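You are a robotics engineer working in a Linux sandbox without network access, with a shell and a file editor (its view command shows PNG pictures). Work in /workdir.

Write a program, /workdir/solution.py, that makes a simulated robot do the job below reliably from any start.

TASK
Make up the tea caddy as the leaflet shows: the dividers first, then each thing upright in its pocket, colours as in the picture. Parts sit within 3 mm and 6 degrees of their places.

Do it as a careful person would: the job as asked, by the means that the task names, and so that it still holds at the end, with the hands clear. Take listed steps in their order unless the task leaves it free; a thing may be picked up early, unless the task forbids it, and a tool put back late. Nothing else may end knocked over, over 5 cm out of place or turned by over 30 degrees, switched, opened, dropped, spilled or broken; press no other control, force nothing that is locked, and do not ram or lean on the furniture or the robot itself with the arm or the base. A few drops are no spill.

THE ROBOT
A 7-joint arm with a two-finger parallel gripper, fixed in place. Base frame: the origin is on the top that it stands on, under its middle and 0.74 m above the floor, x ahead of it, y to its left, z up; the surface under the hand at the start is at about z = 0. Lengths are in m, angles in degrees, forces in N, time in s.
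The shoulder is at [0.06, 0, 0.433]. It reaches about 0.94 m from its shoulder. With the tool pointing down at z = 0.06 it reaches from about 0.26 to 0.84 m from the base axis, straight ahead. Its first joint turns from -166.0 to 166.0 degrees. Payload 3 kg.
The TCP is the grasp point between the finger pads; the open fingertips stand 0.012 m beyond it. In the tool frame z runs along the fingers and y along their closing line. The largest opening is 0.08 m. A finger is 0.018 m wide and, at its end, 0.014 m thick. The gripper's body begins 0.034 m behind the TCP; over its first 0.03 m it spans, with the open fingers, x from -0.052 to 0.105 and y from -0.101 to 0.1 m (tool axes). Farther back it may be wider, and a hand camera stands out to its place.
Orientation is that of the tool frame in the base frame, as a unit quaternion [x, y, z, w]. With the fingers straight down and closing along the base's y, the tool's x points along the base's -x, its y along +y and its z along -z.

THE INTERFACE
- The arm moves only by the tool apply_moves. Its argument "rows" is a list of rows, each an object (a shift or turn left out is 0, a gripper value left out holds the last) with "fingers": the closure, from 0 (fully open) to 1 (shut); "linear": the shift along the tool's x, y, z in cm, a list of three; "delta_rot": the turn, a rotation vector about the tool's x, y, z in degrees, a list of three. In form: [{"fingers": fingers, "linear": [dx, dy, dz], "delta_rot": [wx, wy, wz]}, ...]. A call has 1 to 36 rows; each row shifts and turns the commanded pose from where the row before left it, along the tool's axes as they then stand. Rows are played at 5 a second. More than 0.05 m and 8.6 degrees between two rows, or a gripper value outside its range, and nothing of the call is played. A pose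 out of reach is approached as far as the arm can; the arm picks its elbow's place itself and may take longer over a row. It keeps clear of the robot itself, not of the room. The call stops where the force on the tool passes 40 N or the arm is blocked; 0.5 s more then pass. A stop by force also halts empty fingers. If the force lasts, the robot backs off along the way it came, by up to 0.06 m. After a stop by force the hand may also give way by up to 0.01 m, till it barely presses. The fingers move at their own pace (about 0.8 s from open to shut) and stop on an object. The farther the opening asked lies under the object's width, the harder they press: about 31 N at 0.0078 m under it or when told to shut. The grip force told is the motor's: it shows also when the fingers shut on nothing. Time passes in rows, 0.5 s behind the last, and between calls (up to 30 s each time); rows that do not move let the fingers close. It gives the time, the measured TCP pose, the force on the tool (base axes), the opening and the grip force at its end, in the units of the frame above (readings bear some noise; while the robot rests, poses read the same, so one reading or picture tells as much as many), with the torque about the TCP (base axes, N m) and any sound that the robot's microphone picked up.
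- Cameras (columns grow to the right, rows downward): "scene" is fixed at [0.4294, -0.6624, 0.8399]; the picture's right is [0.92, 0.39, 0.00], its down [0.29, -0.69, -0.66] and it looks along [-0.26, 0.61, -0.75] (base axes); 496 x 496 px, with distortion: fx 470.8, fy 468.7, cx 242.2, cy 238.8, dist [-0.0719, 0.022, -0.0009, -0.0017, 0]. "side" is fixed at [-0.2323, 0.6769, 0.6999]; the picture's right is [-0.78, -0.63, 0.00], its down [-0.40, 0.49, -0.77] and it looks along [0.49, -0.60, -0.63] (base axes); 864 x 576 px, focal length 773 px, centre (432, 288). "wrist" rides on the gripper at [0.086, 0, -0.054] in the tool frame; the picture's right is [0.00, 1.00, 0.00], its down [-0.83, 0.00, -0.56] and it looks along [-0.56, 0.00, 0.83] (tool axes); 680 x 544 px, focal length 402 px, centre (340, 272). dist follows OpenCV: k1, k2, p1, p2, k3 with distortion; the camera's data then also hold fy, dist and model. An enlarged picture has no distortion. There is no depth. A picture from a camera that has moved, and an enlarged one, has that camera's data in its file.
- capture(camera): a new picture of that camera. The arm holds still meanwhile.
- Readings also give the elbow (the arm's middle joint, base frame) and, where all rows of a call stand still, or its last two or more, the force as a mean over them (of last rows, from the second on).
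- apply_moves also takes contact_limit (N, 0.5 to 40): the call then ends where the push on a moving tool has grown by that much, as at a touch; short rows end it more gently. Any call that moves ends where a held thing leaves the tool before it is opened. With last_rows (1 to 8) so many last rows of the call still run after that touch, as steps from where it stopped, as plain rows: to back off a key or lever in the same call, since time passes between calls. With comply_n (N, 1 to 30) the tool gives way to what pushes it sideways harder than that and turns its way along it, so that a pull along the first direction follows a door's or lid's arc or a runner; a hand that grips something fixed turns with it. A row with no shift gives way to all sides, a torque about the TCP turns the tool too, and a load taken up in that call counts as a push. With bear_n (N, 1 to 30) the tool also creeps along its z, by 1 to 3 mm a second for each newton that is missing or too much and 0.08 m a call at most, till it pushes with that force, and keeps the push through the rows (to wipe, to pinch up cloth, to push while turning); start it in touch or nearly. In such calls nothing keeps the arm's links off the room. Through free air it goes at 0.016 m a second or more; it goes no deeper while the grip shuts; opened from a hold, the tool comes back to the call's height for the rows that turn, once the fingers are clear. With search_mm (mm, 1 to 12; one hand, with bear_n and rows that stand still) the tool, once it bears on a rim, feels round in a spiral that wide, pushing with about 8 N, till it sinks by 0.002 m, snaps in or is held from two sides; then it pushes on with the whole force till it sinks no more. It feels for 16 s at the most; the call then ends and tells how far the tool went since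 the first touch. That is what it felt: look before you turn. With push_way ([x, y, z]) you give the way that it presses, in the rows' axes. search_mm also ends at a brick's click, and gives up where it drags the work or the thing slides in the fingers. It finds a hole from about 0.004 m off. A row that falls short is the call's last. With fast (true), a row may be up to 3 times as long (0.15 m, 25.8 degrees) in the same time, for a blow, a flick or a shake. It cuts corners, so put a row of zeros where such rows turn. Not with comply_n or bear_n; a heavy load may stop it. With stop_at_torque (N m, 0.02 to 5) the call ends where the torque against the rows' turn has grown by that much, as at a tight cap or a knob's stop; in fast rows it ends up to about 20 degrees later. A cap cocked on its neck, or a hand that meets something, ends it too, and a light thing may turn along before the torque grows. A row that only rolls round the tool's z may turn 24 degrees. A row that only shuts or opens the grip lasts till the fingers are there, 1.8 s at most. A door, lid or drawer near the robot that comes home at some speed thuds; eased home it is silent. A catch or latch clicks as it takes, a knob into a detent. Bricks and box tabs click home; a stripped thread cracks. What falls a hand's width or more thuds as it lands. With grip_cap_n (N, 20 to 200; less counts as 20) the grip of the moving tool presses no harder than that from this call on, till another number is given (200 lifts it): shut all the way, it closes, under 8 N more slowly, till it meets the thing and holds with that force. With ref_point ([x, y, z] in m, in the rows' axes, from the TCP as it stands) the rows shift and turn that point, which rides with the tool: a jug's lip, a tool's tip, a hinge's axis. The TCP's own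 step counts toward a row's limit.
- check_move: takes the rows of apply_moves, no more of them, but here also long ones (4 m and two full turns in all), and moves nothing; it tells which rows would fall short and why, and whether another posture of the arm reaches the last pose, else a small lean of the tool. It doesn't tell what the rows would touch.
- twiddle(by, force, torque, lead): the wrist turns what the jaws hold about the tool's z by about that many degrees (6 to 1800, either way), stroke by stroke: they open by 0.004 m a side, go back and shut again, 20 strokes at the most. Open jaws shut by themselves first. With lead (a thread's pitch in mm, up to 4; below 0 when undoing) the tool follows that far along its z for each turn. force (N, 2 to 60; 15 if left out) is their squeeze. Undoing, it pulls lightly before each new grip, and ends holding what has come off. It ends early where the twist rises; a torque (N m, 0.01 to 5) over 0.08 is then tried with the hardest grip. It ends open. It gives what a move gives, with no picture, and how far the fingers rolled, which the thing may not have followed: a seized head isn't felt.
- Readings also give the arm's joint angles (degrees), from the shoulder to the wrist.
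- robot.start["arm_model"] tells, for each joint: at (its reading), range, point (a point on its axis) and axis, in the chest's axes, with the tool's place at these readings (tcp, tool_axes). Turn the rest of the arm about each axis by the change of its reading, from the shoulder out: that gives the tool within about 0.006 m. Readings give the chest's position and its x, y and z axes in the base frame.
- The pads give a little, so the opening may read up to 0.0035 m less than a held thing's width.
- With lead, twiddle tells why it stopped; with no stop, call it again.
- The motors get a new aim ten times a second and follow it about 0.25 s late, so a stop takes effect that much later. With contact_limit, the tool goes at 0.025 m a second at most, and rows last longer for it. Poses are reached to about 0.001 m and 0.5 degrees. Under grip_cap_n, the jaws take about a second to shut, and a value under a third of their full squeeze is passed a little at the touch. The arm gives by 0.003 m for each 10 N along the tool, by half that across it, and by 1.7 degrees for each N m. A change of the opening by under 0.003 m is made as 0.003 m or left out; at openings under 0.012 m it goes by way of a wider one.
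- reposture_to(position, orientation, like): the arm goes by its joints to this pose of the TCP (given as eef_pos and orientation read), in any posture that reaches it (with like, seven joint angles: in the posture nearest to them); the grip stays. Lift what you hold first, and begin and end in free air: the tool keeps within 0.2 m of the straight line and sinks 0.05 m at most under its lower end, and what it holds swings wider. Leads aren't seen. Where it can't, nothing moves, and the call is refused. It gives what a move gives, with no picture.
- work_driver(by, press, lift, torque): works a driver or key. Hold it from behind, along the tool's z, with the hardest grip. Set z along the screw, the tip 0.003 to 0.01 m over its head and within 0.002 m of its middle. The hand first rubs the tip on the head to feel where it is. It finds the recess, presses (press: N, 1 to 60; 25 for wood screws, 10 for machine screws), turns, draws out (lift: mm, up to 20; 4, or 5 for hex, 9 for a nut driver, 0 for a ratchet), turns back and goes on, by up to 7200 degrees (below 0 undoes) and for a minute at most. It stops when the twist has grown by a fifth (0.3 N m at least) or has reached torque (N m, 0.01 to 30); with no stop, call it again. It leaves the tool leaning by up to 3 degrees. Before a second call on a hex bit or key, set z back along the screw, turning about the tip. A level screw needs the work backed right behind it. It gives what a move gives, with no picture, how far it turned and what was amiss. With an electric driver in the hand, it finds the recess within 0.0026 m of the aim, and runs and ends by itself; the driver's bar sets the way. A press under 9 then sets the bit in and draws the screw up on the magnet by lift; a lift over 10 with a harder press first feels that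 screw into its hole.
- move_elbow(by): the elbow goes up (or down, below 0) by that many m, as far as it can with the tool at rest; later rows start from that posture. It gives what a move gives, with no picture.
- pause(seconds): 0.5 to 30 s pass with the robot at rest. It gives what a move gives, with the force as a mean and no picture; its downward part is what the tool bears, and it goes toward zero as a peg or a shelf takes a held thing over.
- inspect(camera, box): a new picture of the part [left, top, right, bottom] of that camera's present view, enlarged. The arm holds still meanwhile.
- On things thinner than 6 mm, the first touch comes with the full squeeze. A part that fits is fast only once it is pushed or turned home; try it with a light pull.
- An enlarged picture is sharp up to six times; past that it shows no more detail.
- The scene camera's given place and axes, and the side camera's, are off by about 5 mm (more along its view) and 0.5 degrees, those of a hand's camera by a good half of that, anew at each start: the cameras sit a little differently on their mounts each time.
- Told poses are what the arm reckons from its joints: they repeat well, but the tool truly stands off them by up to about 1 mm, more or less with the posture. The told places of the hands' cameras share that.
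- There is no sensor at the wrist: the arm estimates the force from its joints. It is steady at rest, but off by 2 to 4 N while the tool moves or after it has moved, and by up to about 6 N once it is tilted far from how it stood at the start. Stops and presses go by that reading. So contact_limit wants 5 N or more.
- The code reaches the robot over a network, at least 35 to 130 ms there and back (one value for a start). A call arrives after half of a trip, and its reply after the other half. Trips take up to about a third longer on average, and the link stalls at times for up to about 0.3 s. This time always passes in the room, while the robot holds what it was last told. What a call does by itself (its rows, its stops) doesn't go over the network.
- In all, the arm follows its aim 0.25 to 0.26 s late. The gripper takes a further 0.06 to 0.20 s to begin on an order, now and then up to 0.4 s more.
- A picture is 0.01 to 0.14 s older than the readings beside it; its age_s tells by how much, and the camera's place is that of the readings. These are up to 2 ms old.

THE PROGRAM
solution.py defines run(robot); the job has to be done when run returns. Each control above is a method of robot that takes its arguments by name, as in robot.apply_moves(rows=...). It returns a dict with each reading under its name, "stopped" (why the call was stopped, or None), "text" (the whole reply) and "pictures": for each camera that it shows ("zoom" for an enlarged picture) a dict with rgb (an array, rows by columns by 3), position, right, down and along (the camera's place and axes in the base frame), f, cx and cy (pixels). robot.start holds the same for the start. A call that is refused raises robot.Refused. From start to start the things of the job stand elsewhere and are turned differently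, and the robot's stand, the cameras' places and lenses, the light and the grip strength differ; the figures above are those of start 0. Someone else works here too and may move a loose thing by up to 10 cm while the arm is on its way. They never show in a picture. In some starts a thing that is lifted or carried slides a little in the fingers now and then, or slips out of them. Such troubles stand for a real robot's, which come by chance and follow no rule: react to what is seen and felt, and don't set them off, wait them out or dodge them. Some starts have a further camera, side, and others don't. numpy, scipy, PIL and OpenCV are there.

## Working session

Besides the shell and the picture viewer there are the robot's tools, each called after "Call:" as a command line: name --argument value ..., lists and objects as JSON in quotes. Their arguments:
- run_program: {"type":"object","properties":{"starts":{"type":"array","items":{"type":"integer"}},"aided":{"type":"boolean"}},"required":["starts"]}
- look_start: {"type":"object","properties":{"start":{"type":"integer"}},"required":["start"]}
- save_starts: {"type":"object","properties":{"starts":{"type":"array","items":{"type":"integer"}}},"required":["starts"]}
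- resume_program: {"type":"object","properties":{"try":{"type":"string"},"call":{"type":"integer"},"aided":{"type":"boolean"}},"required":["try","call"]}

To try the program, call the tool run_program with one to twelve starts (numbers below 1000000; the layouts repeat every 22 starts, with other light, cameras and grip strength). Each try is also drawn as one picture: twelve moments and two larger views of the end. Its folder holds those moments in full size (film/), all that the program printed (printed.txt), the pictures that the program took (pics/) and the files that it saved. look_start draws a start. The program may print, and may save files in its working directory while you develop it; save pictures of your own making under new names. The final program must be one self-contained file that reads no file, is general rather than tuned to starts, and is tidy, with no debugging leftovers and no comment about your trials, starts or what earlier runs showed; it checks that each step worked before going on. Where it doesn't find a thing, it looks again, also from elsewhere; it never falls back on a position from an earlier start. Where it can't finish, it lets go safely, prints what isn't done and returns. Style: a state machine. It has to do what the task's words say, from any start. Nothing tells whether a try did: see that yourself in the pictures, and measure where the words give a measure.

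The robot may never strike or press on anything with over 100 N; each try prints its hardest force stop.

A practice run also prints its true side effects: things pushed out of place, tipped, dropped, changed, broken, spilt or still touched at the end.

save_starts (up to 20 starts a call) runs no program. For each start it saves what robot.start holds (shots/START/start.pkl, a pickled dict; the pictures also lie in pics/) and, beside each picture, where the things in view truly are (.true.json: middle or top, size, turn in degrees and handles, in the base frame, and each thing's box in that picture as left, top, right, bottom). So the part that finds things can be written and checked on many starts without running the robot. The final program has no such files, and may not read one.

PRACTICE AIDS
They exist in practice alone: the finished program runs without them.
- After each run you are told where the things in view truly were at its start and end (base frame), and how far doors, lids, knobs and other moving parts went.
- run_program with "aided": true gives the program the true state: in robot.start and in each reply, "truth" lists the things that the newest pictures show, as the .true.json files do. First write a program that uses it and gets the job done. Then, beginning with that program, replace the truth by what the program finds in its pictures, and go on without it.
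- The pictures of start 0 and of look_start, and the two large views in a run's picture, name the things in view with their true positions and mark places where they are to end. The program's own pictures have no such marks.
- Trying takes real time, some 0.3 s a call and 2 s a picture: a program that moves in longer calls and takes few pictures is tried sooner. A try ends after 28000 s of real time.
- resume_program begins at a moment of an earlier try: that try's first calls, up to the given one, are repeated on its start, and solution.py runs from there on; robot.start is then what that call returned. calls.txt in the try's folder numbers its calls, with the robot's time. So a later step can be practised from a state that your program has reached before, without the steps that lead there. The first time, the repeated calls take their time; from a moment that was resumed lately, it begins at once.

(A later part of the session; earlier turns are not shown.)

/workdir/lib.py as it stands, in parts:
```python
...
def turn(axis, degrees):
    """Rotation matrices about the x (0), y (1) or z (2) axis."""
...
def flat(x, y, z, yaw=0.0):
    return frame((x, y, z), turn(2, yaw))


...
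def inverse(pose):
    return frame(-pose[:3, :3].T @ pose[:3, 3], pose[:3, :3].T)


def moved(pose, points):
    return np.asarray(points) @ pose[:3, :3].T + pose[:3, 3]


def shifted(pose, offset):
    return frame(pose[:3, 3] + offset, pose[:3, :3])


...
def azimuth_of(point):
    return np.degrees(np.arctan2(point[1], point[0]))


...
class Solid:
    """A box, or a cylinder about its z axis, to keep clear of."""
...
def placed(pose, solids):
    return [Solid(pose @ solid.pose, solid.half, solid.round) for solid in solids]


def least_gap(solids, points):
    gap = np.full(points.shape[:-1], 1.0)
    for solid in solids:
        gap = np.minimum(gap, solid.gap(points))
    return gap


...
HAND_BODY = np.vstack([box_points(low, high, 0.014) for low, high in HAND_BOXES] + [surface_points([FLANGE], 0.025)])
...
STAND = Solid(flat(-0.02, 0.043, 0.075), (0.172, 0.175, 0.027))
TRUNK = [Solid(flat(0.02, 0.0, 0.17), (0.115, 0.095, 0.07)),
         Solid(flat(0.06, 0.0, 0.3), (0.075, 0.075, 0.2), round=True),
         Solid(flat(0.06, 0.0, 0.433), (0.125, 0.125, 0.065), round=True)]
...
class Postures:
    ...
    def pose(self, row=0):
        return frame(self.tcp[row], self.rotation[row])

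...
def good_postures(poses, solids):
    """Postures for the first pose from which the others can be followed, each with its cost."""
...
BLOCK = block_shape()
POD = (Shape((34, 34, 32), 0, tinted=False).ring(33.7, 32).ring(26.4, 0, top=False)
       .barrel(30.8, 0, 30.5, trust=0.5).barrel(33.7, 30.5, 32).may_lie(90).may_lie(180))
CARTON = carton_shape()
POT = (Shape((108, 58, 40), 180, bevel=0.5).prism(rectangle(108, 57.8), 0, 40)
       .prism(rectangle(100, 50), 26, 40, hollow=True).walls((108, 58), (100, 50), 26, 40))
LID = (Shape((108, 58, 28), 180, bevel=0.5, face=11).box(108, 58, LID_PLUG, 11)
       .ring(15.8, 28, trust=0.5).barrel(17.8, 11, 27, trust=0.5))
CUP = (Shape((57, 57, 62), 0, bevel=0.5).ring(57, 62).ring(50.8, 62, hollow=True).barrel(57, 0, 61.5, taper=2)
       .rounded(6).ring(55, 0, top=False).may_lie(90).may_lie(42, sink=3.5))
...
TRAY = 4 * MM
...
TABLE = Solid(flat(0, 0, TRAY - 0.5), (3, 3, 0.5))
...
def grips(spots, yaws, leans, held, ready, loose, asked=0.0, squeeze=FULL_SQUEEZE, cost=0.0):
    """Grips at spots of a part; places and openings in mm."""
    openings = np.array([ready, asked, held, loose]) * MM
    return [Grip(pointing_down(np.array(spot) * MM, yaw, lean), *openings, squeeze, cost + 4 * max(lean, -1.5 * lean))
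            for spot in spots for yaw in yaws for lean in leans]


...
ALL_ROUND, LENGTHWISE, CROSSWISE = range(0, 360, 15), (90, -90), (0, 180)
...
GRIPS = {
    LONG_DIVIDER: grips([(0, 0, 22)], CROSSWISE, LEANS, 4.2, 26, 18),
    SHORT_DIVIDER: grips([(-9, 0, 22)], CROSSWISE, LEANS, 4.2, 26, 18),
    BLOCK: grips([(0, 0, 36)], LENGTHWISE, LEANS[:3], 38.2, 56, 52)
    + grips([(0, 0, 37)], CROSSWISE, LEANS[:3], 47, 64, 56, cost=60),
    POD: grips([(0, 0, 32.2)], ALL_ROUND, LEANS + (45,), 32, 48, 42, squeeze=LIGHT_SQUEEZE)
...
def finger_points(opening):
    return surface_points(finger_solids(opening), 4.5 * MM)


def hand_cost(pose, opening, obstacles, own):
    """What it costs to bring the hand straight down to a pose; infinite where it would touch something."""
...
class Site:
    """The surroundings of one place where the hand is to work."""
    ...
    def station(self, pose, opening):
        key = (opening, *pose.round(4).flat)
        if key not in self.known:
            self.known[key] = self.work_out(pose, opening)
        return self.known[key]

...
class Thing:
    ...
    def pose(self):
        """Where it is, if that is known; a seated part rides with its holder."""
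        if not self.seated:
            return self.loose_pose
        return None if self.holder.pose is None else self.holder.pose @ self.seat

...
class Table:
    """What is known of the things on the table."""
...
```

View /workdir/runs/041_start406/film.png

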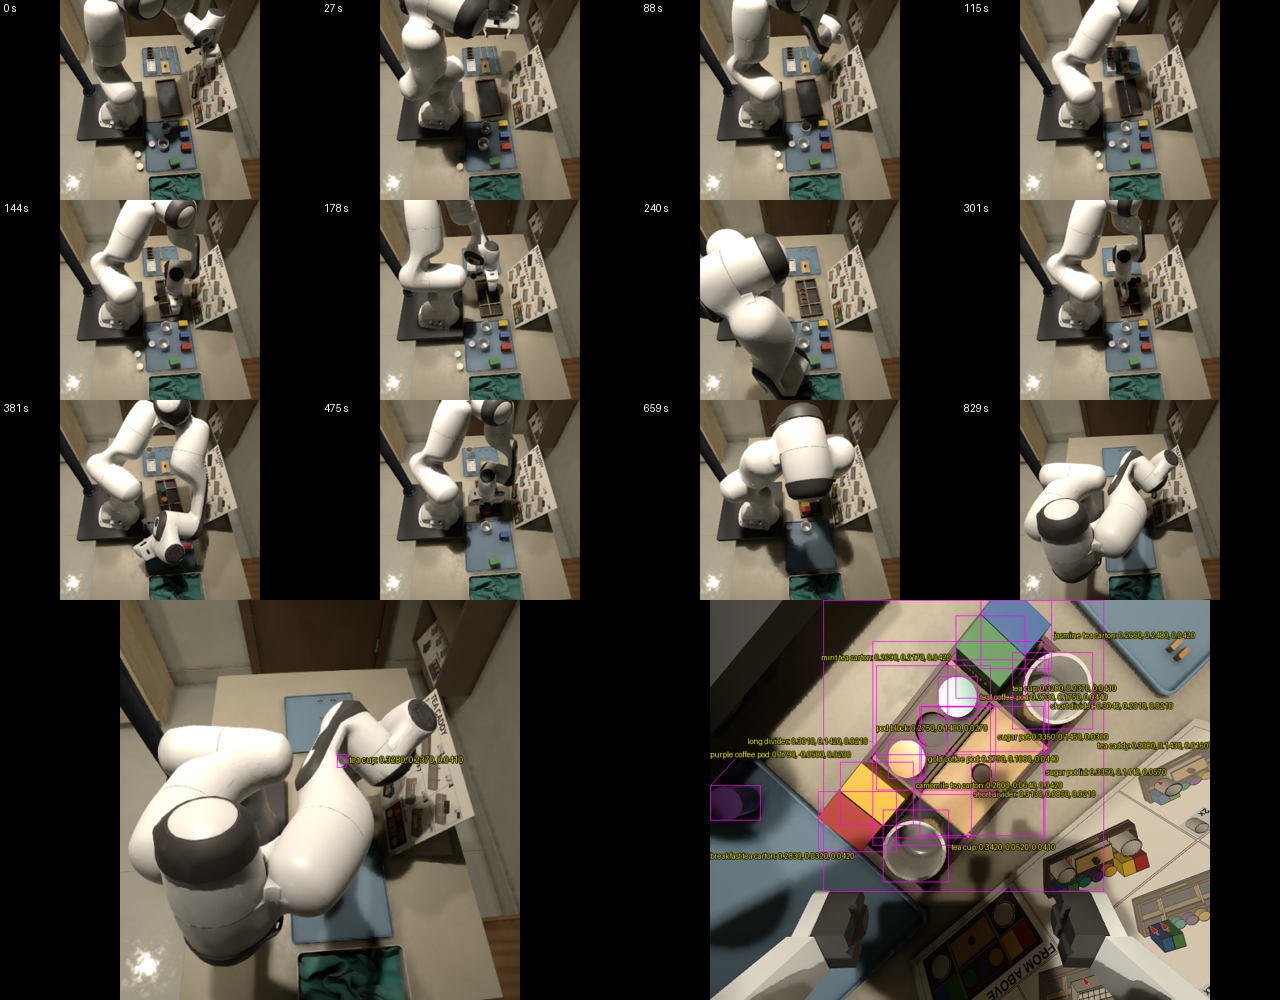

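```bash
cd /workdir; cat lib.py; cat > tnear.py <<'EOF'
import pickle, numpy as np, time
from lib import *
np.set_printoptions(precision=2, suppress=True, linewidth=200)
def state(run, pic):
    L=pickle.load(open(run+'/log.pkl','rb')); e=[e for e in L if e['pic']==pic][0]
    t=Table()
    for th in t.things: th.loose_pose=e['poses'][th.name]
    return t,e
EOF
python3 - <<'EOF'
from tnear import *
t,e=state('runs/041_start406',158)
pod=[p for p in t.parts if p.name=='purple pod'][0]
site=t.site(pod)
for z in (32.2,36.7):
  for lean in (-34,-28,-22,34,40,45,50,55,60,66):
    ok=[];hand=[]
    for g in grips([(0,0,z)],ALL_ROUND,[lean],32,44,42):
        P=pod.pose@g.tool
        c=hand_cost(P,g.ready,site.obstacles,site.own)
        if np.isfinite(c):
            s=site.station(P,g.ready)
            hand.append((round(azimuth_of(P[:3,0])),round(c),None if s is None else round(s.costs.min())))
    print(z,lean,hand)
EOF
```

```text
"""Makes up the tea caddy as its leaflet shows.

Things are found and measured in the pictures of the hand camera, by fitting
the edges of their shapes.  A state machine takes each of them through
locate, grasp, carry, insert and verify.  Lengths are in m, angles in degrees.
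"""
from dataclasses import dataclass, field, replace
from enum import Enum, auto
from functools import cache, cached_property
from itertools import chain, compress, islice, pairwise, product
from typing import NamedTuple

import cv2
import numpy as np
from scipy import linalg, ndimage
from scipy.spatial.transform import Rotation

MM = 0.001
X, Y, Z = np.eye(3)


# ---------------------------------------------------------------- geometry

def turn(axis, degrees):
    """Rotation matrices about the x (0), y (1) or z (2) axis."""
    angle = np.radians(np.asarray(degrees, float))
    i, j = (axis + 1) % 3, (axis + 2) % 3
    out = np.zeros(angle.shape + (3, 3))
    out[..., axis, axis] = 1
    out[..., i, i] = out[..., j, j] = np.cos(angle)
    out[..., j, i] = np.sin(angle)
    out[..., i, j] = -np.sin(angle)
    return out


def frame(position=(0, 0, 0), rotation=np.eye(3)):
    out = np.eye(4)
    out[:3, :3], out[:3, 3] = rotation, position
    return out


def flat(x, y, z, yaw=0.0):
    return frame((x, y, z), turn(2, yaw))


def twist(six):
    """The frame of a shift and a rotation vector (radians)."""
    return frame(six[:3], Rotation.from_rotvec(six[3:]).as_matrix())


def inverse(pose):
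    return frame(-pose[:3, :3].T @ pose[:3, 3], pose[:3, :3].T)


def moved(pose, points):
    return np.asarray(points) @ pose[:3, :3].T + pose[:3, 3]


def shifted(pose, offset):
    return frame(pose[:3, 3] + offset, pose[:3, :3])


def yaw_of(pose):
    return np.degrees(np.arctan2(pose[1, 0], pose[0, 0]))


def azimuth_of(point):
    return np.degrees(np.arctan2(point[1], point[0]))


def tilt_of(pose):
    return np.degrees(np.arccos(np.clip(pose[2, 2], -1, 1)))


def wrapped(degrees, period=360.0):
    return (degrees + period / 2) % period - period / 2


def distance(a, b):
    """Shift and turn between two poses."""
    cosine = (np.trace(a[:3, :3].T @ b[:3, :3]) - 1) / 2
    return np.linalg.norm(a[:3, 3] - b[:3, 3]), np.degrees(np.arccos(np.clip(cosine, -1, 1)))


def unit(vectors):
    return vectors / np.maximum(np.linalg.norm(vectors, axis=-1, keepdims=True), 1e-12)


def lattice(*axes):
    return np.stack(np.meshgrid(*axes, indexing="ij"), -1).reshape(-1, len(axes))


def pointing_down(position, yaw, lean=0.0):
    """A tool pose; at yaw 0 the camera is on the -x side, and a lean raises it."""
    return frame(position, turn(2, yaw) @ turn(1, 180 + lean))


@dataclass
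class Solid:
    """A box, or a cylinder about its z axis, to keep clear of."""
    pose: np.ndarray
    half: tuple
    round: bool = False

    def gap(self, points):
        local = (points - self.pose[:3, 3]) @ self.pose[:3, :3]
        if self.round:
            over = np.stack([np.hypot(local[..., 0], local[..., 1]) - self.half[0],
                             np.abs(local[..., 2]) - self.half[2]], -1)
        else:
            over = np.abs(local) - self.half
        return np.linalg.norm(np.maximum(over, 0), axis=-1) + np.minimum(over.max(-1), 0)


def placed(pose, solids):
    return [Solid(pose @ solid.pose, solid.half, solid.round) for solid in solids]


def least_gap(solids, points):
    gap = np.full(points.shape[:-1], 1.0)
    for solid in solids:
        gap = np.minimum(gap, solid.gap(points))
    return gap


def box_points(low, high, step):
    """Points all over the faces of a box."""
    axes = [np.linspace(a, b, max(2, int(np.ceil((b - a) / step)) + 1)) for a, b in zip(low, high)]
    points = lattice(*axes)
    return points[(np.isclose(points, low) | np.isclose(points, high)).any(1)]


def surface_points(solids, step):
    points = []
    for solid in solids:
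        local = box_points(-np.array(solid.half), solid.half, step)
        if solid.round:
            local[:, :2] *= np.minimum(1, solid.half[0] / (np.hypot(local[:, 0], local[:, 1]) + 1e-9))[:, None]
        points.append(moved(solid.pose, local))
    return np.vstack(points)


# -------------------------------------------------------------- kinematics

SHOULDER = np.array([0.06, 0.0, 0.433])
UPPER_ARM = np.array([0.0825, 0.0, 0.316])
FOREARM = np.array([-0.0825, 0.0, 0.384])
WRIST_TO_TCP = np.array([-0.088, 0.0, 0.207])
JOINT_RANGE = np.array([[-164, 164], [-99, 99], [-164, 164], [6, 174],
                        [-164, 164], [-33, 179], [-209, 119]], float)
CAMERA_AT = np.array([0.086, 0.0, -0.054])
CAMERA_LEAN = 34.0
FINGERTIP = 0.012
FINGER_THICKNESS = 0.014
WIDEST = 0.08
LOWEST_WRIST = 0.125

HAND_BOXES = [((-0.034, -0.101, -0.105), (0.034, 0.101, -0.034)),
              ((-0.052, -0.05, -0.105), (-0.034, 0.05, -0.034)),
              ((0.06, -0.026, -0.09), (0.108, 0.026, -0.034))]
FLANGE = Solid(frame(-0.155 * Z), (0.047, 0.047, 0.045), round=True)
HAND_BODY = np.vstack([box_points(low, high, 0.014) for low, high in HAND_BOXES] + [surface_points([FLANGE], 0.025)])
HAND_OUTLINE = np.vstack([box_points(low, high, 0.04) for low, high in HAND_BOXES]
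                         + [lattice([-0.009, 0.009], [-0.054, -0.025, 0, 0.025, 0.054], [FINGERTIP])])
STAND = Solid(flat(-0.02, 0.043, 0.075), (0.172, 0.175, 0.027))
TRUNK = [Solid(flat(0.02, 0.0, 0.17), (0.115, 0.095, 0.07)),
         Solid(flat(0.06, 0.0, 0.3), (0.075, 0.075, 0.2), round=True),
         Solid(flat(0.06, 0.0, 0.433), (0.125, 0.125, 0.065), round=True)]
MAST = Solid(flat(-0.14, 0.16, 0.8), (0.045, 0.045, 0.7), round=True)


class Postures:
    """Where the arm's parts are at each row of joint angles."""

    def __init__(self, joints):
        q = self.joints = np.atleast_2d(np.asarray(joints, float))
        frames, rotation = [], np.eye(3)
        for index in range(7):
            rotation = rotation @ turn(1 if index % 2 else 2, q[:, index])
            frames.append(rotation)
        self.frames = frames
        self.elbow = SHOULDER + frames[2] @ UPPER_ARM
        self.wrist = self.elbow + frames[3] @ FOREARM
        self.tcp = self.wrist + frames[5] @ WRIST_TO_TCP
        self.rotation = frames[6]

    def pose(self, row=0):
        return frame(self.tcp[row], self.rotation[row])

    def on_tool(self, points):
        return self.tcp[:, None] + points @ self.rotation.transpose(0, 2, 1)

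    def jacobian(self):
        axes = np.stack([f[:, :, 1 if i % 2 else 2] for i, f in enumerate(self.frames)], 1)
        shoulder = np.broadcast_to(SHOULDER, self.tcp.shape)
        pivots = np.stack([shoulder] * 3 + [self.elbow, self.wrist, self.wrist, self.tcp], 1)
        return np.concatenate([np.cross(axes, self.tcp[:, None] - pivots), axes], 2).transpose(0, 2, 1)

    def slack(self):
        """How many degrees each posture is from the end of a joint's range."""
        return np.minimum(self.joints - JOINT_RANGE[:, 0], JOINT_RANGE[:, 1] - self.joints).min(1)

    def link_gap(self, solids):
        """The room that the links leave to the solids, to the robot itself and to the parts on the table."""
        forearm = self.elbow[:, None] + np.linspace(0, 1, 6)[:, None] * (self.wrist - self.elbow)[:, None]
        flange = self.on_tool(np.outer([-0.14, -0.19, -0.24], Z))
        links = np.concatenate([forearm, flange], 1)
        outer = least_gap(solids + [STAND, MAST], links).min(1) - 0.075
        inner = least_gap(TRUNK, links[:, 4:]).min(1) - 0.06
        return np.min([outer, inner, self.wrist[:, 2] - LOWEST_WRIST], 0)


def inverse_kinematics(pose, step=8.0):
    """Joint angles that reach a tool pose, for a grid of values of the last joint."""
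    q7 = np.arange(JOINT_RANGE[6, 0], JOINT_RANGE[6, 1], step)
    link6 = pose[:3, :3] @ turn(2, -q7)
    reach = pose[:3, 3] - link6 @ WRIST_TO_TCP - SHOULDER
    upper, fore = np.linalg.norm(UPPER_ARM), np.linalg.norm(FOREARM)
    bend = np.arctan2(UPPER_ARM[0], UPPER_ARM[2]) - np.arctan2(FOREARM[0], FOREARM[2])
    found = []
    with np.errstate(invalid="ignore"):
        q4 = np.degrees(np.arccos(((reach ** 2).sum(1) - upper ** 2 - fore ** 2) / (2 * upper * fore)) + bend)
        in4 = turn(1, -q4) @ UPPER_ARM + FOREARM
        in6 = np.einsum("nij,ni->nj", link6, reach)
        spread = np.arccos(in4[:, 2] / np.hypot(in6[:, 0], in6[:, 2]))
        for side in (1, -1):
            q6 = np.degrees(np.arctan2(-in6[:, 0], in6[:, 2]) + side * spread)
            in5 = np.einsum("nij,nj->ni", turn(1, q6), in6)
            q5 = np.degrees(np.arctan2(in4[:, 1], in4[:, 0]) - np.arctan2(in5[:, 1], in5[:, 0]))
            link3 = link6 @ turn(1, -q6) @ turn(2, -q5) @ turn(1, -q4)
            for way in (1, -1):
                q1 = np.degrees(np.arctan2(way * link3[:, 1, 2], way * link3[:, 0, 2]))
                q2 = np.degrees(way * np.arccos(link3[:, 2, 2]))
                q3 = np.degrees(np.arctan2(way * link3[:, 2, 1], -way * link3[:, 2, 0]))
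                found.append(np.stack([q1, q2, q3, q4, wrapped(q5), wrapped(q6), q7], 1))
        joints = np.vstack(found)
        return joints[((joints > JOINT_RANGE[:, 0]) & (joints < JOINT_RANGE[:, 1])).all(1)]


def followed(joints, goal, steps=6):
    """Where these postures end if the tool goes straight to a pose by least joint motion."""
    joints = np.array(joints, float)
    for left in list(range(steps, 0, -1)) + [1]:
        now = Postures(joints)
        spin = Rotation.from_matrix(goal[:3, :3] @ now.rotation.transpose(0, 2, 1)).as_rotvec()
        error = np.hstack([goal[:3, 3] - now.tcp, spin]) / left
        jacobian = now.jacobian()
        normal = jacobian @ jacobian.transpose(0, 2, 1) + 1e-5 * np.eye(6)
        joints += np.degrees(np.einsum("nij,ni->nj", jacobian, np.linalg.solve(normal, error[..., None])[..., 0]))
    return joints


def good_postures(poses, solids):
    """Postures for the first pose from which the others can be followed, each with its cost."""
    joints = inverse_kinematics(poses[0])
    cost, now = np.zeros(len(joints)), joints
    for index, pose in enumerate(poses):
        if not len(joints):
            break
        now = followed(now, pose) if index else now
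        arm = Postures(now)
        slack, gap = arm.slack(), arm.link_gap(solids)
        weakest = np.linalg.svd(arm.jacobian(), compute_uv=False)[:, -1]
        cost = np.maximum(cost, 12 * np.maximum(22 - slack, 0) + 3000 * np.maximum(0.04 - gap, 0)
                          + 3000 * np.maximum(0.05 - weakest, 0) + 600 * np.maximum(0.58 - arm.elbow[:, 2], 0))
        keep = (slack > 3) & (gap > 0.005) & (np.abs(arm.tcp - pose[:3, 3]).max(1) < 2 * MM)
        joints, now, cost = joints[keep], now[keep], cost[keep]
    return joints, cost


# ------------------------------------------------------------------ shapes

class Colour(NamedTuple):
    hue: float
    spread: float
    least_saturation: float
    most_saturation: float = 1.0

    def matches(self, hsv):
        return ((np.abs(wrapped(hsv[..., 0] - self.hue)) <= self.spread)
                & (hsv[..., 1] >= self.least_saturation) & (hsv[..., 1] <= self.most_saturation))


RED, YELLOW, GOLD = Colour(3, 14, 0.3), Colour(47, 13, 0.35), Colour(41, 13, 0.25)
GREEN, TEAL, BLUE, PURPLE = Colour(116, 25, 0.2), Colour(168, 22, 0.18), Colour(220, 13, 0.25), Colour(290, 35, 0.07)
BROWN, BAMBOO, WHITE, ANY = Colour(23, 15, 0.1), Colour(40, 10.5, 0.17), Colour(0, 180, 0, 0.35), Colour(0, 180, 0)
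CLOTH = Colour(150, 30, 0.2)

EDGE = np.dtype([("point", float, 3), ("tangent", float, 3), ("normals", float, (2, 3)), ("colour", float, 4),
                 ("length", float), ("bevel", float), ("trust", float), ("concave", bool), ("outline", bool)])
CREASE_TRUST = 0.35


def rectangle(length, width):
    return np.array([(-1, -1), (1, -1), (1, 1), (-1, 1)]) * (length / 2, width / 2)


def placed_edges(pose, edges):
    edges["point"] = moved(pose, edges["point"])
    edges["tangent"], edges["normals"] = edges["tangent"] @ pose[:3, :3].T, edges["normals"] @ pose[:3, :3].T
    return edges


class Shape:
    """The edges and the bulk of a thing, given in mm from the middle of its foot.

    It looks the same after a turn by its period; a round thing's period is 0.
    Its gaps are spots on an off-centre slot or notch, which tell how it faces;
    its prints are rows of spots on lettering, which tell which end is its top.
    It is tinted if the thing's colour shows up to its edges.
    """

    def __init__(self, size, period, bevel=0.0, face=None, tinted=True):
        self.size, self.period, self.bevel, self.tinted = np.array(size) * MM, period, bevel * MM, tinted
        self.corners = np.c_[rectangle(*size[:2]), np.zeros(4)] * MM
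        upper = self.corners + (face or size[2]) * MM * Z
        self.sides = [upper[:2], upper[1:3]] if period else []
        self.edges = np.zeros(0, EDGE)
        self.barrels, self.solids = [], []
        self.gaps, self.gap_axis, self.prints = [], X, []
        self.stances = [(self, frame())]

    def add(self, points, tangents, first, second, length, trust=1.0, concave=False):
        """Points on an edge, with the outward normals of the two faces that meet there."""
        edges = np.zeros(len(points), EDGE)
        edges["point"], edges["tangent"], edges["length"] = points * MM, tangents, length * MM
        edges["normals"][:, 0], edges["normals"][:, 1] = first, second
        edges["bevel"], edges["trust"], edges["concave"] = 0 if concave else self.bevel, trust, concave
        self.edges = np.r_[self.edges, edges]
        return self

    def line(self, start, end, first, second, step=4.0, concave=False):
        span = np.subtract(end, start)
        length = np.linalg.norm(span)
        count = max(3, round(length / step))
        shares = np.linspace(0, 1, count + 2)[1:-1]
        return self.add(start + np.outer(shares, span), span / length, first, second, length / count, 1.0, concave)

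    def prism(self, corners, low, high, axes=np.eye(3), hollow=False):
        """A polygon, counterclockwise in the first two axes, drawn out along the third as a body or a cavity."""
        corners, way = np.asarray(corners, float), -1 if hollow else 1
        runs = unit(np.roll(corners, -1, 0) - corners)
        normals = way * runs[:, ::-1] * (1, -1) @ axes[:2]
        for index, corner in enumerate(corners @ axes[:2]):
            following = corners[(index + 1) % len(corners)] @ axes[:2]
            for level, side in ((high, 1), (low, -1)):
                self.line(corner + level * axes[2], following + level * axes[2], normals[index], side * axes[2])
            self.line(corner + low * axes[2], corner + high * axes[2], normals[index - 1], normals[index],
                      concave=normals[index - 1] @ (following - corner) > 0)
        return self

    def ring(self, diameter, z, x=0.0, top=True, hollow=False, trust=1.0):
        count = round(np.pi * diameter / 3.5)
        turns = turn(2, np.arange(count) * 360 / count)
        return self.add(turns @ X * diameter / 2 + (x, 0, z), turns @ Y, turns @ (-X if hollow else X),
< truncated lines 356-1906 >
...]

        loose = [other for other in self.table.parts if not other.seated and other.pose is not None
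                 and other.shape not in DIVIDERS and away(other) < 0.15]
        for mover in sorted(loose, key=away):
            if mover is not part and not self.plan_if(part, mover, None):
                continue
            for spot in self.table.spots_for(mover, mover.fallen)[:18 if mover.fallen else 6]:
                transfer = self.plan(mover, spot)
                if transfer and self.plan_if(part, mover, spot):
                    return transfer
        return None

    def plan_slide(self):
        """Plans to slide the caddy a little outward if it stands too near the robot to work in."""
        caddy = self.table.caddy
        room = STAND.gap(moved(caddy.pose, CADDY.edges["point"]) * (1, 1, 0) + STAND.pose[2, 3] * Z).min()
        if room > 0.05:
            return None
        side = np.sign(caddy.pose[:3, 1] @ caddy.pose[:3, 3])
        return self.plan(caddy, shifted(caddy.pose, min(0.04, 0.075 - room) * side * caddy.pose[:3, 1]),
                         [grip for grip in GRIPS[CADDY] if grip.tool[1, 3] * side > 0])

    # Handling

    def setback(self, reason, lost=False):
        """Gives up this try at a part, with the hand open and clear."""
        part, grip = self.transfer.part, self.transfer.grip
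        print(f"{part.name}: {reason}")
        part.setbacks += 1
        part.bad_grips.append(grip)
        self.transfer.in_hand = None
        self.arm.set_gap(grip.ready)
        self.arm.rise_to(self.transfer.station.above[2, 3])
        if lost:
            part.lose()
        return State.CHOOSE

    def approach(self):
        """Brings the open hand down to just over the part, watching the part on the way."""
        arm, part, grip = self.arm, self.transfer.part, self.transfer.grip
        planned = part.pose
        arm.set_gap(grip.ready)
        if not self.swing(self.transfer.station):
            return self.setback("no way to it")
        if not self.track(part, self.look()):
            return self.setback("not where it was", lost=True)
        if corner_error(part.shape, part.pose, planned) > 5 * MM:
            return State.CHOOSE
        tool = part.pose @ grip.tool
        over = part.shape.heights(part.pose).max() - tool[2, 3] + FINGERTIP + 12 * MM
        if not arm.go(shifted(tool, over * Z), touch=TOUCH):
            return self.setback("the hand was stopped over it")
        if not self.track(part, self.look()):
            return self.setback("not where it was", lost=True)
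        return State.GRASP

    def gripping(self):
        gap, grip = self.arm.gap, self.transfer.grip
        return abs(gap - grip.held) < min(2.5 * MM, abs(gap - grip.asked))

    def grasp(self):
        arm, transfer = self.arm, self.transfer
        part, grip = transfer.part, transfer.grip
        tool = part.pose @ grip.tool
        if not (arm.go(tool, 4 * MM, TOUCH) or (part.fallen and distance(arm.pose, tool)[0] < 5 * MM)):
            return self.setback("the fingers were stopped beside it")
        arm.set_gap(grip.asked, grip.squeeze)
        if not self.gripping():
            return self.setback("the fingers did not close on it", lost=True)
        if part is self.table.caddy:
            return State.SLIDE
        self.table.note_free_spot(part)
        transfer.grasped = transfer.in_hand = inverse(arm.look().tool) @ part.pose
        self.look(JUST_GRASPED)
        if not (arm.rise_to(transfer.station.above[2, 3]) and self.gripping()):
            return self.setback("it did not come up", lost=True)
        self.look()
        return State.CARRY

    def slide(self):
        arm, caddy, grip = self.arm, self.table.caddy, self.transfer.grip
        arm.go(self.transfer.spot @ grip.tool, 4 * MM, 4 * TOUCH)
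        caddy.pose = arm.pose @ inverse(grip.tool)
        caddy.pose = flat(*caddy.pose[:2, 3], 0, yaw_of(caddy.pose))
        arm.set_gap(grip.loose)
        arm.rise_to(self.transfer.station.above[2, 3])
        if not self.track(caddy, self.look()):
            caddy.lose()
        return State.CHOOSE

    def dropped(self):
        self.transfer.part.pose = self.arm.pose @ self.transfer.in_hand
        return self.setback("it slipped out of the fingers", lost=True)

    def carry(self):
        """Takes the part to over its target."""
        arm, transfer = self.arm, self.transfer
        site, choices = self.table.site(transfer.part, transfer.target), []
        for spin in turns_of(transfer.part.shape, transfer.grip):
            station = site.station(transfer.target @ spin @ inverse(transfer.in_hand), transfer.grip.loose)
            if station:
                choices.append((station.nearest(arm.joints, 1)[1][0], spin, station))
        for _, transfer.spin, transfer.station in sorted(choices, key=lambda choice: choice[0])[:4]:
            arrived = self.swing(transfer.station)
            if not self.gripping():
                return self.dropped()
            if arrived:
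                return State.STAND_UP if transfer.grip.endings else State.ALIGN
        return self.put_aside("no way to its place")

    def put_aside(self, reason):
        """Sends the held part to a free spot instead, to be gripped anew."""
        transfer, part = self.transfer, self.transfer.part
        print(f"{part.name}: {reason}")
        part.setbacks += 1
        part.bad_grips.append(transfer.grip)
        spots = self.table.spots_for(part, lying=tilt_of(transfer.target) > FALLEN)
        if not spots or part.setbacks > MOST_SETBACKS + 3:
            return State.RETIRE
        transfer.spot, transfer.misses = spots[part.setbacks % len(spots)], 0
        self.arm.rise_to(transfer.station.above[2, 3])
        return State.CARRY

    def measure(self):
        """Measures the held part and the caddy in one picture; False if the caddy is needed and gone."""
        view = self.look()
        return self.transfer.spot is not None or self.track(self.table.caddy, view)

    def sidestep(self):
        """The small shift that gives the part most room on its way down past its neighbours."""
        transfer = self.transfer
        foot = moved(transfer.target, surface_points(transfer.part.shape.solids[:1], 0.008) * (1, 1, 0))
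        shifts = lattice([0, -2.5, 2.5], [0, -2.5, 2.5], [0]) * MM
        points = foot + shifts[:, None] + (transfer.depth + 2 * HOVER) * Z
        room = least_gap(self.table.solids(transfer.part), points).min(1)
        return shifts[np.argmax(np.minimum(room, 3 * MM) - 0.1 * np.abs(shifts).sum(1))]

    def align(self):
        """Lowers the part to just over its pocket, correcting its way by the pictures."""
        arm, transfer = self.arm, self.transfer
        expected = transfer.target
        if not self.measure() and transfer.misses < MOST_MISSES // 2:
            transfer.misses += 1
            self.table.caddy.lose()
            return State.FIND
        if distance(expected, transfer.target)[0] > 8 * MM:
            return State.CARRY
        aside, hover = self.sidestep(), transfer.depth + HOVER
        for height in (transfer.foot_heights(arm.pose).min() - HOVER, hover, hover):
            free = arm.go(shifted(transfer.tool_at(max(height, hover)), aside), touch=TOUCH)
            if not self.gripping():
                return self.dropped()
            if not free:
                return self.missed()
            if height == hover:
                reached = transfer.tool_at(hover)
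                self.measure()
                wanted = transfer.tool_at(hover)
                if corner_error(transfer.part.shape, reached @ transfer.in_hand, wanted @ transfer.in_hand) < MM:
                    break
        return State.INSERT

    def missed(self):
        """Lifts the part off what it has caught on, to try again."""
        transfer, holder, caddy = self.transfer, self.transfer.part.holder, self.table.caddy
        self.arm.rise_to(transfer.station.above[2, 3])
        if not self.gripping():
            return self.dropped()
        self.look(HELD_PIVOTED)
        if transfer.spot is None and holder is not caddy:
            for view in self.views_from(raised_views(transfer.station.above)[-1:]):
                if self.track(caddy, view):
                    self.track(holder, view)
        transfer.misses += 1
        return State.CARRY if transfer.misses < MOST_MISSES else self.put_aside("it does not go in")

    def give(self, free):
        """How far over its aim the arm holds each corner of the part."""
        return self.transfer.foot_heights(self.arm.look(free).tool) - self.transfer.foot_heights(self.arm.aim)

    def ease_to(self, height, slack):
        """Presses the part lightly down to a height; while something holds it up, it circles, wider and deeper.

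        The slack is the arm's give while the part hangs free.  False if the part stays caught or shifts in
        the fingers; a divider may tip, since the floor levels it again.
        """
        def caught():
            return give.max() > MM or min(np.ptp(give), np.ptp(give - slack)) > 0.5 * MM

        arm, transfer = self.arm, self.transfer
        arm.go(transfer.tool_at(height), 2 * MM)
        give, before = self.give(free=False), transfer.in_hand
        if not caught():
            return True
        for radius in CIRCLES:
            arm.circle(transfer.tool_at(height - radius + CIRCLES[0]), radius)
            give = self.give(free=False)
            if not caught():
                break
        if transfer.part.shape not in DIVIDERS:
            self.look(HELD_PIVOTED, free=False)
        return give.max() < 1.3 * MM and transfer.slide_since(before) < 3 * MM

    def insert(self):
        """Feels the part into its pocket and lowers it until it stands on the floor."""
        arm, transfer = self.arm, self.transfer
        if not arm.go(transfer.tool_at(transfer.depth + HOVER / 2), touch=2 * TOUCH):
            return self.missed()
        slack, height = self.give(free=True), transfer.depth
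        for _ in range(3):
            if not self.ease_to(height - PRESS, slack):
                break
            arm.go(transfer.tool_at(-PRESS), 2 * MM, TOUCH)
            height = transfer.foot_heights(arm.pose).mean()
            if height < min(4 * MM, transfer.depth / 2) and self.gripping():
                self.centre_holder(height)
                return State.RELEASE
        return self.missed()

    def centre_holder(self, height):
        """Uses the inserted part to draw its holder back, if that has been pushed aside in its own pocket."""
        holder = self.transfer.part.holder
        if self.transfer.spot is None and holder.seated and not holder.in_place(holder.pose, 1.5 * MM):
            holder.seat = holder.place
            self.arm.go(self.transfer.tool_at(height))

    def let_go(self):
        """Opens the fingers, again and again if they stick to the part; whether they have come free."""
        for _ in range(MOST_OPENINGS):
            self.arm.set_gap(self.transfer.grip.loose)
            if not self.gripping():
                return True
        return False

    def release(self):
        """Lets go, draws the hand back and checks that the part has stayed in its place."""
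        arm, transfer, part = self.arm, self.transfer, self.transfer.part
        if not self.let_go():
            arm.set_gap(transfer.grip.asked, transfer.grip.squeeze)
            return self.missed()
        transfer.in_hand = None
        arm.rise_to(transfer.station.above[2, 3])
        part.pose = transfer.target @ transfer.spin
        views = chain([self.look()], self.views_from(close_views(part.pose[:3, 3], 0.3, (0, 70, -70))))
        view = next((view for view in views if self.track(part, view, tilt=1.5)), None)
        if view is None:
            return self.setback("not where it was put", lost=True)
        if transfer.spot is None:
            self.track(self.table.caddy, view)
            if not part.settle():
                return self.setback("not in its place")
        return State.CHOOSE

    def stand_up(self):
        """Sets a fallen part down, tipped as its grip has it, and lets go; it is then looked for anew."""
        arm, transfer, part = self.arm, self.transfer, self.transfer.part
        self.look(HELD_PIVOTED)
        clearance = part.shape.heights(part.pose).min() - part.shape.heights(transfer.spot).min()
        drop = min(clearance, arm.aim[2, 3] - transfer.station.pose[2, 3] + 3 * MM)
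        arm.go(shifted(arm.aim, -drop * Z), touch=TOUCH)
        arm.set_gap(transfer.grip.loose)
        arm.go(arm.aim @ frame(-0.03 * Z), 0.01)
        part.pose = transfer.spot
        return self.setback("set down, to be gripped anew", lost=True)

    # Finishing

    def inspect(self):
        """Looks over the caddy from several sides; a part that no view confirms in its place is taken up again."""
        table, caddy = self.table, self.table.caddy
        doubtful = {part: [] for part in table.parts if part.seated and not table.model(part).riders}
        self.arm.rise_to(0.16)
        for view in self.views_from(close_views(caddy.pose[:3, 3], 0.33, (0, 70, -70))):
            for part in list(doubtful) if self.track(caddy, view) else ():
                seen = table.sight(part, view, doubt(0.8, 0.5, 1.0, 0.4))
                if seen.support > SEEN and part.in_place(seen.pose, 3 * MM):
                    del doubtful[part]
                elif seen.length > 0.06:
                    doubtful[part].append(self.locate(part, view, 1.0))
        state = State.RETIRE
        for part, sightings in doubtful.items():
            seen = max(sightings, key=lambda sighting: sighting.support, default=None)
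            if seen and (seen.support < UNSEEN or not part.in_place(seen.pose, 3 * MM)):
                print(f"{part.name}: it has left its place")
                part.lose()
                part.pose = seen.pose if seen.support > SEEN else None
                part.setbacks, state = part.setbacks + 2, State.CHOOSE
        return state

    def retire(self):
        """Lets go of anything that is held, lifts the hand clear and reports."""
        if self.holding:
            lowest = self.transfer.part.shape.heights(self.arm.pose @ self.transfer.in_hand).min()
            self.arm.go(shifted(self.arm.pose, -lowest * Z), 5 * MM, TOUCH)
            self.arm.set_gap(self.transfer.grip.loose)
        self.arm.rise_to(0.2)
        undone = [part.name for part in self.table.parts if not part.seated]
        print("Not in place: " + ", ".join(undone) if undone else "The tea caddy is made up.")
        return State.DONE


def run(robot):
    Job(robot).run()
32.2 -34 []
32.2 -28 []
32.2 -22 []
32.2 34 []
32.2 40 []
32.2 45 []
32.2 50 []
32.2 55 []
32.2 60 []
32.2 66 []
36.7 -34 []
36.7 -28 []
36.7 -22 []
36.7 34 []
36.7 40 []
36.7 45 []
36.7 50 []
36.7 55 []
36.7 60 []
36.7 66 []
```

```bash
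cd /workdir; python3 - <<'EOF'
from tnear import *
t,e=state('runs/041_start406',158)
pod=[p for p in t.parts if p.name=='purple pod'][0]
site=t.site(pod)
print(POD.size, TRAY)
for z in (32.2,36.7):
  for lean,yaws in ((-34,(180,165,195)),(-28,(180,)),(-22,(180,)),(45,(0,-15,-30,-45)),(50,(0,-15,-30,-45)),(55,(0,-15,-30,-45)),(60,(0,-15,-30))):
    for g in grips([(0,0,z)],yaws,[lean],32,44,42):
        P=pod.pose@g.tool
        f=moved(P,finger_points(g.ready)); b=moved(P,HAND_BODY); b=np.vstack([b,b+0.04*Z])
        post,c=good_postures([shifted(P,0.093*Z),P],site.tall)
        print(z,lean,round(azimuth_of(P[:3,0])),'fing',[round(1000*least_gap(s,f).min(),1) for s in ([STAND],TRUNK,[TABLE],site.obstacles)],'body',[round(1000*least_gap(s,b).min(),1) for s in ([STAND],TRUNK,[TABLE],site.obstacles,site.own)], len(c), round(c.min()) if len(c) else None)
EOF
```

```text
[0.03 0.03 0.03] 0.004
32.2 -34 0 fing [np.float64(19.0), np.float64(61.9), np.float64(15.3), np.float64(52.0)] body [np.float64(2.2), np.float64(19.2), np.float64(-2.5), np.float64(10.8), np.float64(26.0)] 0 None
32.2 -34 -15 fing [np.float64(11.3), np.float64(52.6), np.float64(15.3), np.float64(45.8)] body [np.float64(-9.9), np.float64(7.9), np.float64(-2.5), np.float64(-4.3), np.float64(26.0)] 2 316
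32.2 -34 15 fing [np.float64(11.2), np.float64(50.8), np.float64(15.2), np.float64(62.0)] body [np.float64(-9.9), np.float64(7.1), np.float64(-2.3), np.float64(7.0), np.float64(26.0)] 1 224
32.2 -28 0 fing [np.float64(18.8), np.float64(58.3), np.float64(15.4), np.float64(55.7)] body [np.float64(-3.7), np.float64(13.3), np.float64(9.0), np.float64(17.3), np.float64(27.2)] 6 182
32.2 -22 0 fing [np.float64(18.7), np.float64(54.2), np.float64(15.7), np.float64(59.1)] body [np.float64(-9.2), np.float64(7.8), np.float64(20.8), np.float64(24.7), np.float64(28.6)] 11 136
32.2 45 -180 fing [np.float64(18.9), np.float64(66.2), np.float64(15.4), np.float64(45.8)] body [np.float64(7.4), np.float64(-8.8), np.float64(17.1), np.float64(-2.8), np.float64(23.3)] 24 152
32.2 45 165 fing [np.float64(11.8), np.float64(58.5), np.float64(15.5), np.float64(40.5)] body [np.float64(1.9), np.float64(-13.7), np.float64(17.1), np.float64(-7.4), np.float64(23.3)] 23 152
32.2 45 150 fing [np.float64(5.1), np.float64(49.1), np.float64(15.5), np.float64(44.1)] body [np.float64(-10.8), np.float64(-14.8), np.float64(17.2), np.float64(3.0), np.float64(23.3)] 23 147
32.2 45 135 fing [np.float64(-1.3), np.float64(40.0), np.float64(15.6), np.float64(53.2)] body [np.float64(-19.5), np.float64(-11.9), np.float64(17.3), np.float64(8.7), np.float64(23.3)] 23 147
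32.2 50 -180 fing [np.float64(17.9), np.float64(67.3), np.float64(15.7), np.float64(43.3)] body [np.float64(11.3), np.float64(0.2), np.float64(11.9), np.float64(-5.0), np.float64(22.1)] 26 116
32.2 50 165 fing [np.float64(12.1), np.float64(60.5), np.float64(15.7), np.float64(38.3)] body [np.float64(7.5), np.float64(-5.1), np.float64(11.9), np.float64(-7.0), np.float64(22.1)] 23 113
32.2 50 150 fing [np.float64(5.6), np.float64(52.1), np.float64(15.8), np.float64(42.9)] body [np.float64(-7.1), np.float64(-7.0), np.float64(11.9), np.float64(-0.9), np.float64(22.1)] 23 112
32.2 50 135 fing [np.float64(-0.3), np.float64(42.9), np.float64(15.9), np.float64(53.0)] body [np.float64(-19.7), np.float64(-5.5), np.float64(12.0), np.float64(10.6), np.float64(22.1)] 24 113
32.2 55 -180 fing [np.float64(16.9), np.float64(67.8), np.float64(16.0), np.float64(41.1)] body [np.float64(16.9), np.float64(9.5), np.float64(6.8), np.float64(-13.3), np.float64(21.1)] 27 81
32.2 55 165 fing [np.float64(12.0), np.float64(62.0), np.float64(16.1), np.float64(36.4)] body [np.float64(12.8), np.float64(3.9), np.float64(6.8), np.float64(-6.8), np.float64(21.1)] 23 74
32.2 55 150 fing [np.float64(6.0), np.float64(54.6), np.float64(16.1), np.float64(41.8)] body [np.float64(-3.5), np.float64(1.0), np.float64(6.8), np.float64(-1.3), np.float64(21.1)] 23 73
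32.2 55 135 fing [np.float64(0.2), np.float64(45.9), np.float64(16.2), np.float64(52.7)] body [np.float64(-17.2), np.float64(1.1), np.float64(6.9), np.float64(11.7), np.float64(21.1)] 24 79
32.2 60 -179 fing [np.float64(16.0), np.float64(67.8), np.float64(16.5), np.float64(39.3)] body [np.float64(23.0), np.float64(19.0), np.float64(1.9), np.float64(-13.4), np.float64(20.2)] 27 53
32.2 60 165 fing [np.float64(11.4), np.float64(63.1), np.float64(16.6), np.float64(34.8)] body [np.float64(17.8), np.float64(13.1), np.float64(1.9), np.float64(-7.3), np.float64(20.2)] 25 47
32.2 60 150 fing [np.float64(6.1), np.float64(56.7), np.float64(16.6), np.float64(40.9)] body [np.float64(-0.0), np.float64(9.3), np.float64(1.9), np.float64(-1.8), np.float64(20.2)] 24 46
36.7 -34 0 fing [np.float64(17.5), np.float64(59.3), np.float64(19.8), np.float64(54.4)] body [np.float64(2.2), np.float64(19.2), np.float64(2.0), np.float64(12.4), np.float64(29.1)] 0 None
36.7 -34 -15 fing [np.float64(9.3), np.float64(50.1), np.float64(19.8), np.float64(48.6)] body [np.float64(-5.8), np.float64(8.0), np.float64(2.0), np.float64(-4.3), np.float64(29.1)] 2 324
36.7 -34 15 fing [np.float64(9.2), np.float64(48.4), np.float64(19.7), np.float64(64.3)] body [np.float64(-8.7), np.float64(7.1), np.float64(2.2), np.float64(7.0), np.float64(29.1)] 0 None
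36.7 -28 0 fing [np.float64(17.4), np.float64(56.2), np.float64(19.9), np.float64(58.1)] body [np.float64(-3.6), np.float64(13.4), np.float64(13.5), np.float64(19.5), np.float64(30.8)] 6 189
36.7 -22 0 fing [np.float64(17.1), np.float64(52.4), np.float64(20.2), np.float64(61.2)] body [np.float64(-9.2), np.float64(7.8), np.float64(25.3), np.float64(26.3), np.float64(32.5)] 11 146
36.7 45 -180 fing [np.float64(15.6), np.float64(63.0), np.float64(19.9), np.float64(48.0)] body [np.float64(8.7), np.float64(-8.8), np.float64(21.6), np.float64(-0.9), np.float64(26.4)] 22 160
36.7 45 165 fing [np.float64(9.7), np.float64(55.4), np.float64(20.0), np.float64(43.0)] body [np.float64(3.9), np.float64(-13.7), np.float64(21.6), np.float64(-7.4), np.float64(26.4)] 24 158
36.7 45 150 fing [np.float64(2.8), np.float64(46.1), np.float64(20.0), np.float64(46.4)] body [np.float64(-10.8), np.float64(-14.8), np.float64(21.7), np.float64(4.1), np.float64(26.4)] 23 153
36.7 45 135 fing [np.float64(-2.0), np.float64(36.4), np.float64(20.1), np.float64(54.5)] body [np.float64(-16.4), np.float64(-11.8), np.float64(21.8), np.float64(9.6), np.float64(26.4)] 23 152
36.7 50 -180 fing [np.float64(14.7), np.float64(63.8), np.float64(20.2), np.float64(45.4)] body [np.float64(14.6), np.float64(0.2), np.float64(16.4), np.float64(-4.4), np.float64(25.4)] 27 120
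36.7 50 165 fing [np.float64(9.0), np.float64(57.2), np.float64(20.2), np.float64(40.6)] body [np.float64(8.9), np.float64(-5.1), np.float64(16.4), np.float64(-7.0), np.float64(25.4)] 24 117
36.7 50 150 fing [np.float64(3.2), np.float64(48.8), np.float64(20.3), np.float64(44.9)] body [np.float64(-7.1), np.float64(-7.0), np.float64(16.4), np.float64(3.3), np.float64(25.4)] 24 116
36.7 50 135 fing [np.float64(-1.9), np.float64(39.3), np.float64(20.4), np.float64(54.1)] body [np.float64(-15.2), np.float64(-5.5), np.float64(16.5), np.float64(11.0), np.float64(25.4)] 25 116
36.7 55 -180 fing [np.float64(13.8), np.float64(64.1), np.float64(20.5), np.float64(42.9)] body [np.float64(20.1), np.float64(9.5), np.float64(11.3), np.float64(-8.8), np.float64(24.3)] 27 85
36.7 55 165 fing [np.float64(8.4), np.float64(58.5), np.float64(20.6), np.float64(38.5)] body [np.float64(14.4), np.float64(3.9), np.float64(11.3), np.float64(-6.8), np.float64(24.3)] 26 78
36.7 55 150 fing [np.float64(3.7), np.float64(51.2), np.float64(20.6), np.float64(43.6)] body [np.float64(-3.5), np.float64(1.1), np.float64(11.3), np.float64(-0.9), np.float64(24.3)] 26 77
36.7 55 135 fing [np.float64(-1.5), np.float64(42.4), np.float64(20.7), np.float64(53.7)] body [np.float64(-15.8), np.float64(1.1), np.float64(11.4), np.float64(13.1), np.float64(24.3)] 24 82
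36.7 60 -179 fing [np.float64(13.2), np.float64(64.2), np.float64(21.0), np.float64(40.9)] body [np.float64(25.6), np.float64(19.0), np.float64(6.4), np.float64(-13.4), np.float64(23.0)] 27 57
36.7 60 165 fing [np.float64(7.7), np.float64(59.4), np.float64(21.1), np.float64(36.6)] body [np.float64(19.1), np.float64(13.2), np.float64(6.4), np.float64(-6.7), np.float64(23.0)] 26 45
36.7 60 150 fing [np.float64(3.4), np.float64(53.1), np.float64(21.1), np.float64(42.4)] body [np.float64(0.0), np.float64(9.3), np.float64(6.4), np.float64(-1.8), np.float64(23.0)] 26 47
```

```bash
cd /workdir; python3 - <<'EOF'
from tnear import *
import lib
def least_x(shape, options, y, yaw):
    for x in np.arange(0.165,0.27,0.005):
        pose=flat(x,y,0.003,yaw)
        site=Site([],placed(pose,shape.solids),[Solid(flat(1.4,0,0.1),(0.1,0.1,0.17))],0.003)
        if any(site.station(pose@g.tool,g.ready) for g in options): return round(x*1000)
for name,shape,yaws in (('pod',POD,(0,)),('lid',LID,(0,90)),('cup',CUP,(0,)),('carton',CARTON,(0,45,90)),('pot',POT,(0,45,90)),('block',BLOCK,(0,45,90))):
    for yaw in yaws:
        print(name,shape.size*1000,yaw,[least_x(shape,GRIPS[shape],y,yaw) for y in (-0.12,-0.06,0.0,0.15)])
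for off in (6,9):
  for lean in (-24,-28,-31):
    G=[g for yaw in ALL_ROUND for g in grips([turn(2,yaw)@(-off,0,35)],[yaw],[lean],32,44,42)]
    print('pod',off,lean,[least_x(POD,G,y,0) for y in (-0.12,-0.06,0.0,0.15)], (inverse(G[0].tool)@np.array([0,0,0.029,1]))[:3]*1000)
G=grips([(0,0,36.7)],ALL_ROUND,[55],32,44,42)
print('pod55',[least_x(POD,G,y,0) for y in (-0.12,-0.06,0.0,0.15)])
EOF
```

```text
pod [34. 34. 32.] 0 [185, 195, 195, 175]
lid [108.  58.  28.] 0 [205, 205, 205, 205]
lid [108.  58.  28.] 90 [205, 205, 205, 205]
cup [57. 57. 62.] 0 [165, 175, 175, 170]
carton [31. 48. 64.] 0 [175, 175, 175, 170]
carton [31. 48. 64.] 45 [190, 210, 225, 220]
carton [31. 48. 64.] 90 [175, 175, 175, 170]
pot [108.  58.  40.] 0 [210, 210, 210, 210]
pot [108.  58.  40.] 45 [210, 210, 210, 210]
pot [108.  58.  40.] 90 [185, 205, 205, 205]
block [109.6  48.   34. ] 0 [205, 205, 205, 205]
block [109.6  48.   34. ] 45 [225, 250, 250, 250]
block [109.6  48.   34. ] 90 [205, 205, 205, 205]
pod 6 -24 [185, 185, 185, 185] [-3.04  0.    7.92]
pod 6 -28 [185, 185, 185, 185] [-2.48  0.    8.11]
pod 6 -31 [180, 190, 180, 180] [-2.05  0.    8.23]
pod 9 -24 [185, 185, 185, 185] [-5.78  0.    9.14]
pod 9 -28 [180, 180, 180, 180] [-5.13  0.    9.52]
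pod 9 -31 [175, 190, 175, 175] [-4.62  0.    9.78]
pod55 [165, 175, 175, 165]
```

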